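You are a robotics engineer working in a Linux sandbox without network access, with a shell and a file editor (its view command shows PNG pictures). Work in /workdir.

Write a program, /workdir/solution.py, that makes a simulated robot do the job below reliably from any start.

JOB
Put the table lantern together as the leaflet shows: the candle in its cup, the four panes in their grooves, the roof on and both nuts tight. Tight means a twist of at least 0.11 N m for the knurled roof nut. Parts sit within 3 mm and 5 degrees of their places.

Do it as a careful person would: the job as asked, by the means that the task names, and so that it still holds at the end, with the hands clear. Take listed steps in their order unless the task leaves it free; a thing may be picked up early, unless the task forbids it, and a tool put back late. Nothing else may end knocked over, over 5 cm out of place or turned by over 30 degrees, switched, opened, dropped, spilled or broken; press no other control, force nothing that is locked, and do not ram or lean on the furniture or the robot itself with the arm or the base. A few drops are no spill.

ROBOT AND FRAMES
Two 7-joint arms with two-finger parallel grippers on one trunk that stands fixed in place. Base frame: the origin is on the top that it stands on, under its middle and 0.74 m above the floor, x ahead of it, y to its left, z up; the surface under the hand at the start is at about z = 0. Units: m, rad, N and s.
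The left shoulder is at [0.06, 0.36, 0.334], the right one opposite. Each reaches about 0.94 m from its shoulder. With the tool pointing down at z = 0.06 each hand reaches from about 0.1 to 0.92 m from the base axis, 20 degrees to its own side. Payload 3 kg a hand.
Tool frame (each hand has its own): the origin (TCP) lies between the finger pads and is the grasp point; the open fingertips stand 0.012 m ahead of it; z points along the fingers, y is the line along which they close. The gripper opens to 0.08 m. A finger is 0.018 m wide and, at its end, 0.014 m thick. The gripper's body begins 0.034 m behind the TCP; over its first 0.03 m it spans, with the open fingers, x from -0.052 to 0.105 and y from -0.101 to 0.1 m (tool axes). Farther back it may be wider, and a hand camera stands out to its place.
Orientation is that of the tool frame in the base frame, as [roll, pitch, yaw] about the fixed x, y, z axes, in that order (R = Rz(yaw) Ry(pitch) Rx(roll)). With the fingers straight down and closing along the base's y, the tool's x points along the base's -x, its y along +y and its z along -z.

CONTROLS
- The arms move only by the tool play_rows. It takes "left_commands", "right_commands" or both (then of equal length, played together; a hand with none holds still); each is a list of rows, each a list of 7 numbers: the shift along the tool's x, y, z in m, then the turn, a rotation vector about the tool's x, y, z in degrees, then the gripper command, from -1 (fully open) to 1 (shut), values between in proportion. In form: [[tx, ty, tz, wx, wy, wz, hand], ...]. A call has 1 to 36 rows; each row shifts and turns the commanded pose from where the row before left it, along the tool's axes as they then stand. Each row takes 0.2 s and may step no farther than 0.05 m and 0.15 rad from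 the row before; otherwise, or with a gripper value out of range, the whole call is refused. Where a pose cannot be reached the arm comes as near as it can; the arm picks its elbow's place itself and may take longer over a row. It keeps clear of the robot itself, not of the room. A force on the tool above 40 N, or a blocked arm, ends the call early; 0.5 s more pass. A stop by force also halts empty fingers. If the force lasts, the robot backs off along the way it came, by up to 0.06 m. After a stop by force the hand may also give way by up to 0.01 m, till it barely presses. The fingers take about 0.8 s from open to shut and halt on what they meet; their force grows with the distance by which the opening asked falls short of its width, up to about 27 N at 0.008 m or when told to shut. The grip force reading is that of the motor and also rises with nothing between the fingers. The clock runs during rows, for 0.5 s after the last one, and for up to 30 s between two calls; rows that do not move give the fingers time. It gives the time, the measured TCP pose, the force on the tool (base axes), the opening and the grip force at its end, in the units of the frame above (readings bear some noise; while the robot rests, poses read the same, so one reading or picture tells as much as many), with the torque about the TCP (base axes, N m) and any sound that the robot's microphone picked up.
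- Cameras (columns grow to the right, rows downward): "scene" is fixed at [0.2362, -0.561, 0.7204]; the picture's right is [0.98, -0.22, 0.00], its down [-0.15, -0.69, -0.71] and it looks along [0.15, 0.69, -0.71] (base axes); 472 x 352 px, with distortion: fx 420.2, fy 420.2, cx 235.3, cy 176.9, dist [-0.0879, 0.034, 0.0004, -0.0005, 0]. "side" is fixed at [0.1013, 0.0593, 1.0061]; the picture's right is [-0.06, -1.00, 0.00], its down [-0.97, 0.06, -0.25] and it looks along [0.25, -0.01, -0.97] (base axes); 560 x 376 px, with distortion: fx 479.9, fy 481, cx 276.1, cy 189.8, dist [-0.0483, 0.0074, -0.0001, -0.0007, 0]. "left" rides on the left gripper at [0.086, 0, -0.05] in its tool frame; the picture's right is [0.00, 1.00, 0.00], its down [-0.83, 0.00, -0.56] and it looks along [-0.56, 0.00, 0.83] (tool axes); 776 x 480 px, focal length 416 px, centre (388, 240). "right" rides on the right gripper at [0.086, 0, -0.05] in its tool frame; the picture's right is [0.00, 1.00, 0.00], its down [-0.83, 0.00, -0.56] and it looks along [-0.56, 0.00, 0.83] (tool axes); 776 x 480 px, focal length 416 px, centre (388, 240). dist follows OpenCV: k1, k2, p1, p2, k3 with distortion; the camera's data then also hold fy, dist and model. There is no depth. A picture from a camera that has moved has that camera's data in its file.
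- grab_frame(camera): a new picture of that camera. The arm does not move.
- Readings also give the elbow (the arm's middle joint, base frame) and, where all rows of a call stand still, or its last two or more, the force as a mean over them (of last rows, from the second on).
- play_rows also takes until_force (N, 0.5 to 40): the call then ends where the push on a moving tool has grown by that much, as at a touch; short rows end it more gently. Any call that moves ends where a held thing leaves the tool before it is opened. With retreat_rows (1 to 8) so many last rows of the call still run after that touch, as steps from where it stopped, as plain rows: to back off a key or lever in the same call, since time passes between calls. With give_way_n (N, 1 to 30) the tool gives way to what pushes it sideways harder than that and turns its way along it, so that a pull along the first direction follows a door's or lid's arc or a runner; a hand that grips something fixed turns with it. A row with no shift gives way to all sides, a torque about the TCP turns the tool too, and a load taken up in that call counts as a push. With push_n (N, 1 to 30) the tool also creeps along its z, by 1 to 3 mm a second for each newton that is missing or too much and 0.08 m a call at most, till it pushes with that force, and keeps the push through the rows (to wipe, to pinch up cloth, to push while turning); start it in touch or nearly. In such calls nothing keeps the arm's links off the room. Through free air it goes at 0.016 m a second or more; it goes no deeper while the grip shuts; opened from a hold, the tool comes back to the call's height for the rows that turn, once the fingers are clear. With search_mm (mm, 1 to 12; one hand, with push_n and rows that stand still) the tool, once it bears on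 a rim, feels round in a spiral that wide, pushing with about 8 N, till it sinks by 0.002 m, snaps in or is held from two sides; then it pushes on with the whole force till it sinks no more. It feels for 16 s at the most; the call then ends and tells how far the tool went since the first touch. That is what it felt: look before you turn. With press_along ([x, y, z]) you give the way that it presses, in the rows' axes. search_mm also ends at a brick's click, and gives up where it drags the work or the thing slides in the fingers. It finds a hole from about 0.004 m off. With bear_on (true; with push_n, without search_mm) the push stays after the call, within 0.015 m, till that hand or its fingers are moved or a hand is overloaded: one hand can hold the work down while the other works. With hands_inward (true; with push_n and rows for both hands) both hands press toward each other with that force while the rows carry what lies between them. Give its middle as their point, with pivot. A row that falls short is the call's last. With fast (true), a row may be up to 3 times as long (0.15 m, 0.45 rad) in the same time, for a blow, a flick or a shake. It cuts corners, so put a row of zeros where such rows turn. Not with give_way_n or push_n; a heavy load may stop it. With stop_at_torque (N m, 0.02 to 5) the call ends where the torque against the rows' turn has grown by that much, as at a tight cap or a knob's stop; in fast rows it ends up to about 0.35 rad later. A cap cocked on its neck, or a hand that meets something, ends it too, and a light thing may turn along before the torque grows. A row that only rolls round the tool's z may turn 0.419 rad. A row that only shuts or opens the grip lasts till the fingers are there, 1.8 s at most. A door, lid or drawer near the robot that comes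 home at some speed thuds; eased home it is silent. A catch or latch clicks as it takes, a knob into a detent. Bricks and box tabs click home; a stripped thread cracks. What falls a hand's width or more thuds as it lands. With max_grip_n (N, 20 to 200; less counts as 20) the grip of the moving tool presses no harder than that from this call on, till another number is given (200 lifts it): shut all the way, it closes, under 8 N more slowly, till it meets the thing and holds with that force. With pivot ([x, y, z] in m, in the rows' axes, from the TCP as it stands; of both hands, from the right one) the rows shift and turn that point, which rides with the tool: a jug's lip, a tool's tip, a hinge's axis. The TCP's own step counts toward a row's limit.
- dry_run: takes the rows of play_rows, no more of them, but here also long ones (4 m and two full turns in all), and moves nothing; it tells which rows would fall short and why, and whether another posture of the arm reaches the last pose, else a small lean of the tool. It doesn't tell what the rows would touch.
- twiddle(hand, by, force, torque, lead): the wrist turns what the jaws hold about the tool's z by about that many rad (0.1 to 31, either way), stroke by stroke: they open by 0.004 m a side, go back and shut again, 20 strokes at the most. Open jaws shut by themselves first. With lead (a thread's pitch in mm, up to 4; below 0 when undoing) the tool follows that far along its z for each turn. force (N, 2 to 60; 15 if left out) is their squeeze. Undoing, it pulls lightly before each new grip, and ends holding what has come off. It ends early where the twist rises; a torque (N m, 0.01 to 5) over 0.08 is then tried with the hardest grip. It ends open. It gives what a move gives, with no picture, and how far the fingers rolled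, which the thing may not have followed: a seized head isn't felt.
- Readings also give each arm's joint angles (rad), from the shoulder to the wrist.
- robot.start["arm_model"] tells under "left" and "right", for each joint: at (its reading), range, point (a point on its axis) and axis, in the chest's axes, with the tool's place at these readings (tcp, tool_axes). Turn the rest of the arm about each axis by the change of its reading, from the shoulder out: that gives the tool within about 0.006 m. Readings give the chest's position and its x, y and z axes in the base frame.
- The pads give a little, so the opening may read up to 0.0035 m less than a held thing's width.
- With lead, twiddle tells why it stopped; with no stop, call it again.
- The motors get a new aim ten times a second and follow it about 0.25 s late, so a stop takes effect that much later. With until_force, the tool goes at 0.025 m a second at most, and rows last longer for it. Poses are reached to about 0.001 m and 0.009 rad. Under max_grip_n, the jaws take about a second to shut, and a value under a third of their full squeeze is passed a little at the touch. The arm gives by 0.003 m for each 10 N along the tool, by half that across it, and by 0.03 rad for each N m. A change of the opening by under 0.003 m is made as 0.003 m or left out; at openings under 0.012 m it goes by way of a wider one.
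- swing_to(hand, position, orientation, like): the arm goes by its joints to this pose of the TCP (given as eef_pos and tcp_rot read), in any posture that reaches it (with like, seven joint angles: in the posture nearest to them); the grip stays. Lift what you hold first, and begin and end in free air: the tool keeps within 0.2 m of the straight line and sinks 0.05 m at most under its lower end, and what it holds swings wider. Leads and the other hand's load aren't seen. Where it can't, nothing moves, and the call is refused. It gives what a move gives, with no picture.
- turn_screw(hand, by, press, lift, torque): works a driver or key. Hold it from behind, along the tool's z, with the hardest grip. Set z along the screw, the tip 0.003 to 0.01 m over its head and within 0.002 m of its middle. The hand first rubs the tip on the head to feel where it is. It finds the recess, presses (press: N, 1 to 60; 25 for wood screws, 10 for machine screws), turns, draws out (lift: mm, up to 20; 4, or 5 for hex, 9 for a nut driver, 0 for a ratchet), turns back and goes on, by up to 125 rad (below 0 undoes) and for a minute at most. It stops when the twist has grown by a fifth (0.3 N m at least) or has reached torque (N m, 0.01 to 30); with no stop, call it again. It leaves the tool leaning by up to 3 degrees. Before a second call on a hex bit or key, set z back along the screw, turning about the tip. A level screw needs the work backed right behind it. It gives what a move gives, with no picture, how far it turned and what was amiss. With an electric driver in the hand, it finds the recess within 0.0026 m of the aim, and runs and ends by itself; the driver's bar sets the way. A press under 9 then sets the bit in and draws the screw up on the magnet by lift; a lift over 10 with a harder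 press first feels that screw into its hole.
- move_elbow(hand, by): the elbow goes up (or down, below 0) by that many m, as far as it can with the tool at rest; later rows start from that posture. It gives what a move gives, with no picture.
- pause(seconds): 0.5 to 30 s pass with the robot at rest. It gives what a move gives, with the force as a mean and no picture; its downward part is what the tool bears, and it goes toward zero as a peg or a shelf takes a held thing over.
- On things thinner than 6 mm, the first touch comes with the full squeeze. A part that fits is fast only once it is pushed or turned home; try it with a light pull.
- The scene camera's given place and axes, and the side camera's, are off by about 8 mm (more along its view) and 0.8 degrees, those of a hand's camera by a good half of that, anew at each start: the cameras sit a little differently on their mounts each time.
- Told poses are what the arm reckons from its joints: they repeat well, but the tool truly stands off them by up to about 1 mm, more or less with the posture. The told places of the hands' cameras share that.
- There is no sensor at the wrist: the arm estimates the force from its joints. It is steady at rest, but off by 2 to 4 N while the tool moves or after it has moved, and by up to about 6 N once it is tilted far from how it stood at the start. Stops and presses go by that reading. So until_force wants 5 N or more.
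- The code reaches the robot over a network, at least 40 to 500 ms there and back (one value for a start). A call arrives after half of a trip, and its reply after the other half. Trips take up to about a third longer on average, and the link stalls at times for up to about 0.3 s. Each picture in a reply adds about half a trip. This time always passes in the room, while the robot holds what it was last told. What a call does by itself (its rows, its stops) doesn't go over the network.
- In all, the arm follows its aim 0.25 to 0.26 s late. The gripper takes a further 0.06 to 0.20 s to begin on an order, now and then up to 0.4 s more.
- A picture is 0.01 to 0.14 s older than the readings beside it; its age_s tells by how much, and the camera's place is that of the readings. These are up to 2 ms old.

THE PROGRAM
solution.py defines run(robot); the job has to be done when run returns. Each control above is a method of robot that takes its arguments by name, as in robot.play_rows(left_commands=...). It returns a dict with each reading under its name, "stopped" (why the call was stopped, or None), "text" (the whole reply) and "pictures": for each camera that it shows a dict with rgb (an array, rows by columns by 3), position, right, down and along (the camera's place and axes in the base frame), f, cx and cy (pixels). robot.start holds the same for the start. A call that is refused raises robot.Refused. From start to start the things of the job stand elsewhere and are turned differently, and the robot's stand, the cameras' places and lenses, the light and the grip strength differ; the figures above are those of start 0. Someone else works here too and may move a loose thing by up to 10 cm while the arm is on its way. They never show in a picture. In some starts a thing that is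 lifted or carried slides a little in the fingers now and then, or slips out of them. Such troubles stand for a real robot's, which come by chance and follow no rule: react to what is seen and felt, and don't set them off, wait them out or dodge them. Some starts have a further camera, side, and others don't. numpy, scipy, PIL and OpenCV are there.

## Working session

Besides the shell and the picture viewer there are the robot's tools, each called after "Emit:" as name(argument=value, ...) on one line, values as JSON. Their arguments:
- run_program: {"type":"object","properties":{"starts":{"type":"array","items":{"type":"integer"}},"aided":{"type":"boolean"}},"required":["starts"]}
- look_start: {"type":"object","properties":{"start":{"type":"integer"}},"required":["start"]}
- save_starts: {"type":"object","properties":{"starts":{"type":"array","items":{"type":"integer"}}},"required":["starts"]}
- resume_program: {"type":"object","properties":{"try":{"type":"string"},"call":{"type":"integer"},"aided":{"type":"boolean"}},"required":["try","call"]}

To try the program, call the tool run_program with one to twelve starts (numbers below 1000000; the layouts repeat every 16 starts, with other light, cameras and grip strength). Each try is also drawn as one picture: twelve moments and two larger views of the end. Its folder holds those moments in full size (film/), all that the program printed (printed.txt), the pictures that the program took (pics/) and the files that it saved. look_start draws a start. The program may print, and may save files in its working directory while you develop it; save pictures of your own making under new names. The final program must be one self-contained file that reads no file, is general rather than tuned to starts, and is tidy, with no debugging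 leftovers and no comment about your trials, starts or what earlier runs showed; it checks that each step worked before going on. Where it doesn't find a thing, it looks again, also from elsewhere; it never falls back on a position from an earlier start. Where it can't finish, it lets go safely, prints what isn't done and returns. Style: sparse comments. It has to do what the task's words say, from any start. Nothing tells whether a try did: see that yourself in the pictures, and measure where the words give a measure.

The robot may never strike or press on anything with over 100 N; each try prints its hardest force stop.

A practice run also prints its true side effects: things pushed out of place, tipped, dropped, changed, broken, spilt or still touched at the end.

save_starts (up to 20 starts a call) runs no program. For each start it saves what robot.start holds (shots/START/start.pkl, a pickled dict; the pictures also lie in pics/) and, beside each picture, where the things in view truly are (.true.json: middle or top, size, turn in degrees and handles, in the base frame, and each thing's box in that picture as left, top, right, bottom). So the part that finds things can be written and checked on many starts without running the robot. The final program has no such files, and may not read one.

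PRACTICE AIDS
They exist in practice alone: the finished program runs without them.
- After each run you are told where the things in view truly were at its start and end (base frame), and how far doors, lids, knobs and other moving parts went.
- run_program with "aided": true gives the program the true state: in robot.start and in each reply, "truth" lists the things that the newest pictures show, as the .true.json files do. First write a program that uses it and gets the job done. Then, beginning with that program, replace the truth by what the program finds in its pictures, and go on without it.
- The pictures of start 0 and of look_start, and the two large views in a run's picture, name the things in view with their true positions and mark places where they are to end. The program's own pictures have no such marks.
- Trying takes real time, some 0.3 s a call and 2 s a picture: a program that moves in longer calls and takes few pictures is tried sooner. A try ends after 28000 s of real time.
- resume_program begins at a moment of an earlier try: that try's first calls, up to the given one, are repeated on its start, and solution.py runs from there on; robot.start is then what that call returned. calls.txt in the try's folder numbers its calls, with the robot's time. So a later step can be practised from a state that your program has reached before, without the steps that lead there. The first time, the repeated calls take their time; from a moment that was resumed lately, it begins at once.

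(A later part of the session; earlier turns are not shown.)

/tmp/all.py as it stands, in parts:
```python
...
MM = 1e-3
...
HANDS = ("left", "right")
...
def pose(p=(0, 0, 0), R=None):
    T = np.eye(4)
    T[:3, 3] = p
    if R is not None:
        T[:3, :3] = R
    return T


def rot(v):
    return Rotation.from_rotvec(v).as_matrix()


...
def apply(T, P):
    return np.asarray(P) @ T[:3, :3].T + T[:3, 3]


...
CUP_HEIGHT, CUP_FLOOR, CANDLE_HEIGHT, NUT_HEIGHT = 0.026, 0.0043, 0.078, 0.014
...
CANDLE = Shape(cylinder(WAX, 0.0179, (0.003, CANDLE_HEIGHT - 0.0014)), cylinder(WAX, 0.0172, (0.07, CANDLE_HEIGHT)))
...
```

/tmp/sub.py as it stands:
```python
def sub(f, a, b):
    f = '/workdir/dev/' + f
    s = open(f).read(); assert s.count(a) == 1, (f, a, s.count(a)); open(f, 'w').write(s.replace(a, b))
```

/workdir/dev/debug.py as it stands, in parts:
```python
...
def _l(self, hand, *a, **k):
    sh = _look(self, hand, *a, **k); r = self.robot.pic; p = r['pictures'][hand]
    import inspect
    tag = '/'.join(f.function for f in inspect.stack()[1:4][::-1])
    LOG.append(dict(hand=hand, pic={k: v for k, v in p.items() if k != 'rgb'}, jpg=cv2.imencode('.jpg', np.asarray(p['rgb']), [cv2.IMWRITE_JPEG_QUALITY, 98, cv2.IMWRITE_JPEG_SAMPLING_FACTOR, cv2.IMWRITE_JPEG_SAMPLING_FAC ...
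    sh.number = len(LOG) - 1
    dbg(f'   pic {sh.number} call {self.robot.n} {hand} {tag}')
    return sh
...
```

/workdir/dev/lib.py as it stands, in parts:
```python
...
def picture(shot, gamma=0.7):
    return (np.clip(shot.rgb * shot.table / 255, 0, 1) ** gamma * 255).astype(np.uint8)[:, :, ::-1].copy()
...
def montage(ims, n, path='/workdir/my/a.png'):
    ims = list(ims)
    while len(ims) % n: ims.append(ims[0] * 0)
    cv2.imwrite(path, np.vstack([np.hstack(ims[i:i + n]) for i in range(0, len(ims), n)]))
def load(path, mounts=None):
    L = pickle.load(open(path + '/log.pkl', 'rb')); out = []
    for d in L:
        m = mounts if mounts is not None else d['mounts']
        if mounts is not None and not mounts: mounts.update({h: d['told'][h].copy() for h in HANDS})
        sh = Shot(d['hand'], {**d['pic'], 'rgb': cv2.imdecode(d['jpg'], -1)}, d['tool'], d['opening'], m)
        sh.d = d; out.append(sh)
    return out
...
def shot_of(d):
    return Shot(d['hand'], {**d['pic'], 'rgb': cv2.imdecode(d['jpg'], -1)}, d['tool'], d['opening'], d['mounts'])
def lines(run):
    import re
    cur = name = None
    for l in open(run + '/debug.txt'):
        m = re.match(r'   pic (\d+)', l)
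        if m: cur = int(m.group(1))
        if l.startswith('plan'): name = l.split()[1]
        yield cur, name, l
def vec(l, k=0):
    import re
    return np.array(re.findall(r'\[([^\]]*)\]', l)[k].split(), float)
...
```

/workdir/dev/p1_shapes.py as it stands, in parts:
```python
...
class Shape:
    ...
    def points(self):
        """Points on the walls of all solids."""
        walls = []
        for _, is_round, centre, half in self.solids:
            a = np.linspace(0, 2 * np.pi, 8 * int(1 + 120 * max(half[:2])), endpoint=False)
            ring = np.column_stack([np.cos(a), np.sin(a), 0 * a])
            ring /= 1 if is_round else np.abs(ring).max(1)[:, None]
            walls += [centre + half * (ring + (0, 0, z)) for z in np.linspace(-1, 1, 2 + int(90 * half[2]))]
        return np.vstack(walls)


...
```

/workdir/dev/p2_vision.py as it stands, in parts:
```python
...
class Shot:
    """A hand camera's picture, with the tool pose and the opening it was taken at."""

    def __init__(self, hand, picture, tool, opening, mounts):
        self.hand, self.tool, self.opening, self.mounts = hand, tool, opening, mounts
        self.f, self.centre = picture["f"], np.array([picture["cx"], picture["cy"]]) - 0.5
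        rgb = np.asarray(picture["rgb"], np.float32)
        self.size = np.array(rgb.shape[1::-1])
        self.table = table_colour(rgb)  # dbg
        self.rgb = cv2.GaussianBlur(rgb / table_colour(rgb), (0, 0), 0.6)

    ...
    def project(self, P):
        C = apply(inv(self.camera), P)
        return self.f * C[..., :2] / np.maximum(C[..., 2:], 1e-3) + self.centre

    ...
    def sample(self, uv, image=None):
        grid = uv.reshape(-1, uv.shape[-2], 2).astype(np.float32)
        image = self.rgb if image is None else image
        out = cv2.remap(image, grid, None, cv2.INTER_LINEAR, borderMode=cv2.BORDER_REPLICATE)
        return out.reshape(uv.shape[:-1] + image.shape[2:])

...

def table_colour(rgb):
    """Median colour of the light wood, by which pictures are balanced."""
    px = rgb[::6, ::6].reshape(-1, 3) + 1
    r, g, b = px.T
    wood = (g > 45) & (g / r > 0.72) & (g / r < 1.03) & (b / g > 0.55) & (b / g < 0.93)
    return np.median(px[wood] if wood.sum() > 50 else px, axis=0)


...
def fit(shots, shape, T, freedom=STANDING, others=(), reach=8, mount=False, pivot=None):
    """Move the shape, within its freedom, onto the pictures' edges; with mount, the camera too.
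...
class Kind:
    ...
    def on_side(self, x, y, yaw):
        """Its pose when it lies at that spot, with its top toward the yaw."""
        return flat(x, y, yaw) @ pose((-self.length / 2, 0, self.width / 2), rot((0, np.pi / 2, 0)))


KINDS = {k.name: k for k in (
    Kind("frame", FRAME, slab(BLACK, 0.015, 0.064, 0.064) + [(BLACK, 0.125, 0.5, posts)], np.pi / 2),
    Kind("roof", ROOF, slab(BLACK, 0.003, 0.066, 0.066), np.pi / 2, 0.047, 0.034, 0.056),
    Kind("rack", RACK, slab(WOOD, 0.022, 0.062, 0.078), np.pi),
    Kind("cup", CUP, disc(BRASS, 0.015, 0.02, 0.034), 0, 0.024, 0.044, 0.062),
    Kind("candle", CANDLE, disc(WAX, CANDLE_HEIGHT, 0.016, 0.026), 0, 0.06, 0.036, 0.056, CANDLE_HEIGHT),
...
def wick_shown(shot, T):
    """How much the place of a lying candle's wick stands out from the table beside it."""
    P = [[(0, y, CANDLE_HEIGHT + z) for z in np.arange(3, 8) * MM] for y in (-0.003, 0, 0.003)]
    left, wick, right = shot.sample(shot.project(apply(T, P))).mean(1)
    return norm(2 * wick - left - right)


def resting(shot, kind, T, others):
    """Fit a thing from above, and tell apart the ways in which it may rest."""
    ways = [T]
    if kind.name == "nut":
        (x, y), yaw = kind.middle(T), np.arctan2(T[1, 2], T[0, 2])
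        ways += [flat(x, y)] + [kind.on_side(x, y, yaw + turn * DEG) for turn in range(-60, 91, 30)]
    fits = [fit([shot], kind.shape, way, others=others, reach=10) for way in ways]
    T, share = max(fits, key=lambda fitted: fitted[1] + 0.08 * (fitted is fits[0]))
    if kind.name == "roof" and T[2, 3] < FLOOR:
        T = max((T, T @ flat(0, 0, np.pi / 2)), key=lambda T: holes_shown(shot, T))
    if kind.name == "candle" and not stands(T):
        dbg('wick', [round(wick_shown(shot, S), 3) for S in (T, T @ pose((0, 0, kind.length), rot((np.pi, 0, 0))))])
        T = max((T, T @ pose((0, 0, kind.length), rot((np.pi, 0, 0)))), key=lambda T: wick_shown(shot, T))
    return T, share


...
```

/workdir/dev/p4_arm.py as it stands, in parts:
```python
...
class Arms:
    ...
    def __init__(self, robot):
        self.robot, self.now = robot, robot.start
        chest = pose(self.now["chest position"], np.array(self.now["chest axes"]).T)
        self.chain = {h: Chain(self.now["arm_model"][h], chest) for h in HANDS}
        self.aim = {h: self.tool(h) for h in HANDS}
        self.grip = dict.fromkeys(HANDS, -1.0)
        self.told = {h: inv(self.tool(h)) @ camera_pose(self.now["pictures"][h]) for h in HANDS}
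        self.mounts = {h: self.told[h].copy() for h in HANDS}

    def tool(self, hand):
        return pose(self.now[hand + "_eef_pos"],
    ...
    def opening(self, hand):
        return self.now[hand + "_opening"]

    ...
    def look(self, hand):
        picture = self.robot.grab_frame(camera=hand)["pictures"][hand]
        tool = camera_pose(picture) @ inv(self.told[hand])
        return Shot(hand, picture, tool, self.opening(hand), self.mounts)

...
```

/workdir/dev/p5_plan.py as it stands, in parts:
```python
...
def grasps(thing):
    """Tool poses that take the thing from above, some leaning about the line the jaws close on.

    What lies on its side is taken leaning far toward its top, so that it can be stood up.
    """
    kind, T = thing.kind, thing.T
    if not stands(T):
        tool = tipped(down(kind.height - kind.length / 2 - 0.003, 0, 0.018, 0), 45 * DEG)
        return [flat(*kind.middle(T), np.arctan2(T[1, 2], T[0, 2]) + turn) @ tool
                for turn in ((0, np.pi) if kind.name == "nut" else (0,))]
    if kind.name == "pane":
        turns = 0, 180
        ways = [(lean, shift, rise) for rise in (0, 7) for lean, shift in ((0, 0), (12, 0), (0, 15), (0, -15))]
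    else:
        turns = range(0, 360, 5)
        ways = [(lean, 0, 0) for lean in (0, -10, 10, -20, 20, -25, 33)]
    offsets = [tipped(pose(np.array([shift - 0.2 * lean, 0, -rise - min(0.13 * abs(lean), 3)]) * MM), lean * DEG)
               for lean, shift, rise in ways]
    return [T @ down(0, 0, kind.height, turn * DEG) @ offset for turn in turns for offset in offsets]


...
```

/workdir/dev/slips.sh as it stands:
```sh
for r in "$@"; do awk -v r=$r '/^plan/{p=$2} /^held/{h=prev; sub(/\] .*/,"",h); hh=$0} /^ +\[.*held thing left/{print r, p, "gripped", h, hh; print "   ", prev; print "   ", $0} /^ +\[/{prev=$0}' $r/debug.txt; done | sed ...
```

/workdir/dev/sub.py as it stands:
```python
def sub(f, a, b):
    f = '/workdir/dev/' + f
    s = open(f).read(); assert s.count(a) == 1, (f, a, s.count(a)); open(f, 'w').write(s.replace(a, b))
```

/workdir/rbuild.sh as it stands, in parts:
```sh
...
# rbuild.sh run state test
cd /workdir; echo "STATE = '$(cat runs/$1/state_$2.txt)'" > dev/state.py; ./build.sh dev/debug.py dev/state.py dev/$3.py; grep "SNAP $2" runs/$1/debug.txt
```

```bash
cd /workdir/dev && python3 - <<'E'
from sub import sub
sub('p2_vision.py','def __init__(self, hand, picture, tool, opening, mounts):','def __init__(self, hand, picture, tool, opening, mounts, tint):')
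sub('p2_vision.py','''        self.table = table_colour(rgb)  # dbg
        self.rgb = cv2.GaussianBlur(rgb / table_colour(rgb), (0, 0), 0.6)''','''        self.table = table_colour(rgb, tint)  # dbg
        self.rgb = cv2.GaussianBlur(rgb / table_colour(rgb, tint), (0, 0), 0.6)''')
sub('p2_vision.py','''def table_colour(rgb):
    """Median colour of the light wood, by which pictures are balanced."""
    px = rgb[::6, ::6].reshape(-1, 3) + 1
    r, g, b = px.T
    wood = (g > 45) & (g / r > 0.72) & (g / r < 1.03) & (b / g > 0.55) & (b / g < 0.93)
    return np.median(px[wood] if wood.sum() > 50 else px, axis=0)
''','''def table_colour(rgb, tint):
    """Median of the pixels with about the table's tint, by which a picture is balanced."""
    px = rgb[::6, ::6].reshape(-1, 3) + 1
    r, g, b = (px / tint).T
    wood = (g > 0.33) & (np.abs(g / r - 1) < 0.17) & (b / g > 0.7) & (b / g < 1.16)
    return np.median(px[wood], axis=0) if wood.sum() > 50 else tint
''')
sub('p4_arm.py','''        return Shot(hand, picture, tool, self.opening(hand), self.mounts)''','''        # A camera's first picture is an overview, which the table fills for the most part.
        tint = self.tints.setdefault(hand, np.median(picture["rgb"], axis=(0, 1)).astype(np.float32))
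        return Shot(hand, picture, tool, self.opening(hand), self.mounts, tint)''')
sub('p4_arm.py','''        self.mounts = {h: self.told[h].copy() for h in HANDS}
''','''        self.mounts = {h: self.told[h].copy() for h in HANDS}
        self.tints = {}
''')
sub('debug.py',"told=self.told))","told=self.told, tint=self.tints[hand]))")
sub('lib.py',"d['tool'], d['opening'], d['mounts'])","d['tool'], d['opening'], d['mounts'], d.get('tint', np.float32([160, 140, 112])))")
E
cat > l43.py <<'E'
from lib import *
ims=[]; D=[]
for run in sorted(glob.glob('../runs/039_*'))+['../runs/041_start84']:
    L=pickle.load(open(run+'/log.pkl','rb')); prev=None
    for i,name,l in lines(run):
        if prev and l.startswith('track candle') and float(l.split()[-1])>0.7:
            sh=shot_of(L[i]); t=[t for t in L[i]['truth'] if t['name'].endswith('candle')][0]
            d=t['centre'][:2]-vec(l)[:2]*MM; yaw=np.arctan2(d[1],d[0])%np.pi
            T,s=fit([sh],CANDLE,KINDS['candle'].on_side(*t['centre'][:2],yaw)); D.append((L[i],T))
            for S in (T,T@pose((0,0,CANDLE_HEIGHT),rot((np.pi,0,0)))):
                P=[[(0,y*MM,CANDLE_HEIGHT+z*MM) for y in np.arange(-12,12,0.2)] for z in np.arange(-8,22,0.2)]
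                ims.append((np.clip(sh.sample(sh.project(apply(S,P)))*sh.table,0,255)).astype(np.uint8)[...,::-1])
        prev=l if l.startswith('wick') else None
pickle.dump(D,open('/tmp/wicks.pkl','wb'))
montage(ims[::2]+ims[1::2],len(ims)//2)
E
python3 l43.py
```

```text
(no output)
```

View /workdir/my/a.png

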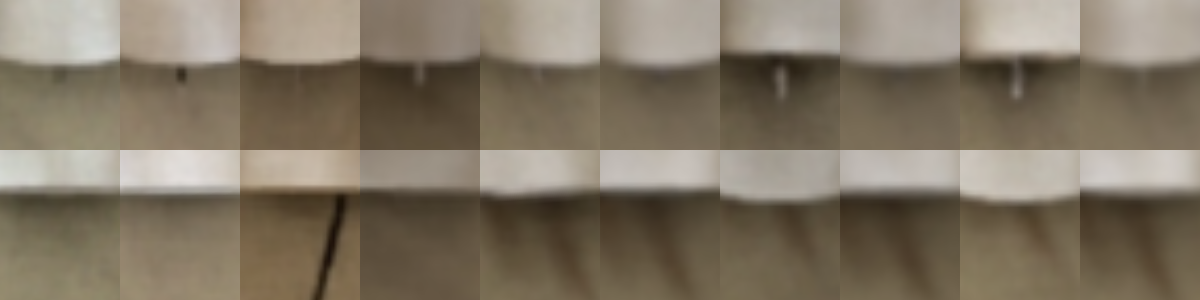

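```bash
cd /workdir/dev && python3 - <<'E'
from sub import sub
sub('p2_vision.py','''        T = max((T, T @ pose((0, 0, kind.length), rot((np.pi, 0, 0)))), key=lambda T: wick_shown(shot, T))
''','''        turned = T @ pose((0, 0, kind.length), rot((np.pi, 0, 0)))
        if wick_shown(shot, turned) > wick_shown(shot, T) + 0.2:
            T = turned
''')
E
cd ..; awk '/plan nut 3.99/{n++} n>=1' runs/041_start73/debug.txt | head -20 | cut -c1-260; cd dev; python3 - <<'E'
from lib import *
run='../runs/041_start73'
L=pickle.load(open(run+'/log.pkl','rb'))
k=[i for i,n,l in lines(run) if l.startswith('SETBACK') and '40 N' in l][0]
montage([cv2.resize(picture(shot_of(L[i])),None,fx=0.6,fy=0.6) for i in (k-1,k,k+1)],3)
E
```

```text
plan nut 3.99 left [ 176.06 -220.5    15.5 ] -120 0
   [450 750.1] swing_to right  p [ 363.8 -260.1 1074.6] r [ 31.45 -72.67  25.82] F [ 2.5  0.5 -1.8] M [0.16, 0.03, 0.43] open 0.0139 0.1 q [ 1.   -0.35 -0.4   0.81  0.03  1.29 -0.01] 
   [451 752.6] swing_to left  p [ 176. -221.  320.] r [  12.6     7.39 -119.54] F [ 0.7 -0.5  1.7] M [-0.07, 0.01, -0.05] open 0.0139 0.1 q [ 1.42  0.24 -0.01  1.76 -0.13  1.31 -0.64] 
   pic 91 call 452 left pick/sight/watch
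track nut [ 175.35 -219.39   -0.  ] 0.0 moved [-0.71  1.1  -0.  ] 0.88
   [453 754.2] play_rows left  p [ 176.4 -220.9  319.9] r [  12.54    7.36 -119.48] F [ 0.4 -0.2  2.1] M [-0.06, 0.01, -0.02] open 0.029 0.1 q [ 1.42  0.24 -0.01  1.76 -0.13  1.31 -0.64] 
   [455 756.7] play_rows left  p [ 175.5 -219.8  134.7] r [   0.02   -0.04 -120.01] F [-0.5  0.2  2.6] M [-0.16, -0.18, 0.05] open 0.029 0.0 q [ 1.39  0.41 -0.01  2.07  0.01  0.67 -0.73] 
   [456 760.1] play_rows left {'until_force': 10} p [ 176.  -219.6   65.1] r [   0.02   -0.04 -120.01] F [-0.2  1.1  3.5] M [-0.2, -0.02, -0.02] open 0.029 0.1 q [ 1.37  0.55  0.    2.05  0.    0.54 -0.72] 
   pic 92 call 457 left step/pick/take_hold
near nut [-0.6  -0.02 -0.  ] 0.99
   [458 762.6] play_rows left {'until_force': 10} p [ 175.4 -219.5   37.2] r [   0.02   -0.04 -120.01] F [1.1 1.2 3.5] M [-0.32, 0.04, 0.13] open 0.029 0.0 q [ 1.37  0.62  0.    2.04 -0.    0.49 -0.72] stopped in row 9 (left hand): the force on the tool passed
      >> ['stops so far: 1, the hardest at 40 N', 'stopped in row 9 (left hand): the force on the tool passed its limit at 40 N (the readings are from after the stop); the commanded pose is now the measured one']
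SETBACK the left arm stopped: stopped in row 9 (left hand): the force on the tool passed its limit at 40 N (the readings are from after the stop); the commanded pose is now the measured one
   pic 93 call 459 left run/assemble/retreat
   [460 766.4] play_rows left  p [ 175.4 -218.9  321. ] r [   0.02   -0.04 -120.01] F [0.5 0.8 4. ] M [-0.18, -0.02, 0.1] open 0.029 0.0 q [ 1.31  0.14  0.07  1.93 -0.01  1.08 -0.71] 
      >> ['stops so far: 1, the hardest at 40 N']
plan nut 12.11 left [ 173.02 -218.42   16.8 ] 150 -10
   [461 771.1] swing_to left  p [321.5 233.8 740. ] r [ -4.49 -19.13 -25.64] F [1.3 2.1 3.9] M [-0.3, 0.17, 0.07] open 0.029 0.1 q [ 0.43 -0.7   0.01  1.7   0.01  1.8  -0.01] 
      >> ['stops so far: 1, the hardest at 40 N']
   [462 773.4] swing_to left  p [ 342.2  360.1 1090.4] r [  0.   -79.58  -0.09] F [1.2 0.5 4.4] M [-0.46, 0.43, 0.25] open 0.029 0.0 q [ 0.   -0.34 -0.    0.79 -0.    1.31  0.  ] 
```

View /workdir/my/a.png

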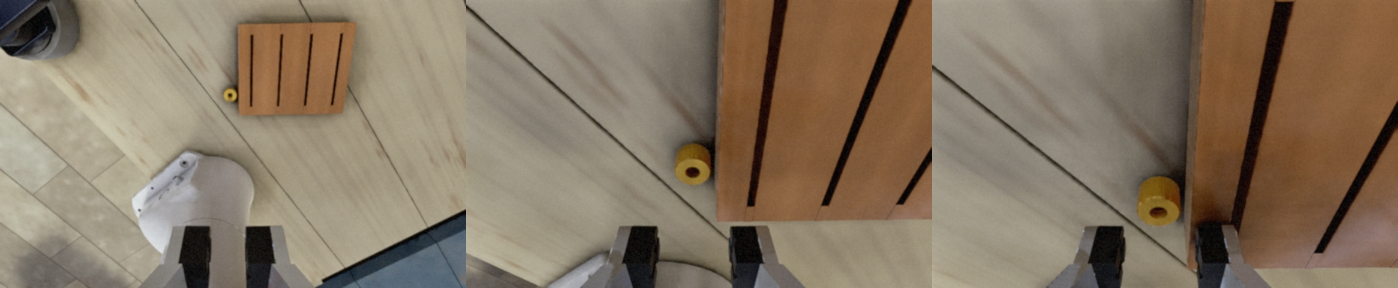

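```bash
cd /workdir/dev && python3 - <<'E'
from sub import sub
sub('p1_shapes.py','''        """Points on the walls of all solids."""''','''        """Points on the walls of all solids, and on their tops a finger's width in."""''')
sub('p1_shapes.py','''        return np.vstack(walls)''','''            walls.append(centre + np.maximum(half - (0.01, 0.01, 0), 0) * (ring + (0, 0, 1)))
        return np.vstack(walls)''')
sub('p5_plan.py','''        ways = [(lean, 0, 0) for lean in (0, -10, 10, -20, 20, -25, 33)]''','''        ways = [(lean, 0, 0) for lean in (0, -10, 10, -20, 20, -25, 33)] + [(0, -4, 0), (0, 4, 0)]''')
E
cd ..; sh dev/slips.sh runs/03[1278]* runs/04* 2>/dev/null | cut -c1-170 | tail -40; ./build.sh dev/debug.py dev/t9.py
```

```text
 [250 429.6] swing_to right p [347.4 98.4 321.9] open 0.0 23.5 
038_start50 nut gripped [247 429.5 held [ 0.05 0. 15.9 ]
 [248 430.9]  left p [138.8 8.8 45.7] open 0.0191 31.9 
 [250 432.2]  left p [139.3 9.4 124.9] open 0.0 23.9 
038_start52 nut gripped [456 732.4 held [ 0.86 0. 17.42]
 [457 733.8]  left p [259.6 -68.1 47.2] open 0.0188 30.7 
 [459 735.4]  left p [259.3 -68. 160.1] open 0.0 23.3 
038_start52 nut gripped [474 763.5 held [ 1.29 0. 16.73]
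 [475 764.7]  left p [217.8 -88.1 46.2] open 0.0185 31.1 
 [477 766.6]  left p [218.5 -87.8 194.3] open 0.0 24.2 
038_start55 roof gripped [290 467.4 held [ 0.44 0. 47.9 ]
 [291 468.9]  left p [321.3 176.5 78. ] open 0.0332 23.0 
 [293 470.5]  left p [321.2 177. 142.5] open 0.0 17.5 
038_start55 roof gripped [323 546.4 held [-0.13 0. 47.6 ]
 [324 547.8]  right p [359. 249.7 77.6] open 0.0334 23.3 
 [326 550.2]  right p [359.6 249.7 258.4] open 0.0 17.9 
038_start55 nut gripped [373 635.1 held [-0.51 0. 15.7 ]
 [376 639.3]  right p [164. 168.7 320.4] open 0.0186 22.9 
 [377 641.4] swing_to right p [185.7 135.6 324.5] open 0.0 16.6 
038_start57 cup gripped [47 103.9 held [ 0.01 0. 24.7 ]
 [47 103.9]  right p [488.2 60.8 24.7] open 0.0435 28.7 
 [48 105.7]  right p [488.4 60.5 54.8] open 0.0199 0.1 
040_start75 pane gripped [119 231.7 held [ -0.01 0. 107.2 ]
 [121 233.2]  right p [ 405.2 -308. 142.4] open 0.0 7.2 
 [124 234.3]  right p [ 405.3 -308. 143.2] open 0.0 19.5 
040_start75 nut gripped [245 462.2 held [ 0.26 0. 15.2 ]
 [246 463.7]  right p [162. 56. 45.9] open 0.0189 25.3 
 [248 465.5]  right p [161.8 55.6 152.6] open 0.0 19.6 
041_start73 nut gripped [412 681.3 held [-0.45 0. 15. ]
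 [413 682.5]  right p [237.3 336.4 45. ] open 0.0192 30.9 
 [415 684.2]  right p [236.9 336.4 165.7] open 0.0 23.3 
041_start73 nut gripped [434 716.6 held [ 3.26 0. 15.11]
 [438 727.8] swing_to left p [159.9 -23.7 320.2] open 0.0189 31.1 
 [440 729.6]  left p [160.1 -23.6 320.7] open 0.0 23.5 
041_start84 candle gripped [74 163.0 held [ 0.26 0. 60.8 ]
 [75 164.6]  left p [179.8 -22.8 90.9] open 0.0358 33.6 
 [77 166.6]  left p [179.8 -22.6 195. ] open 0.0 26.6 
041_start86 cup gripped [50 109.7 held [-0.3 0. 24.4]
 [51 111.2]  left p [ 189.1 -192.1 54.7] open 0.0431 42.3 
 [53 113.3]  left p [ 188.8 -192.2 177.7] open 0.0 24.6 
```

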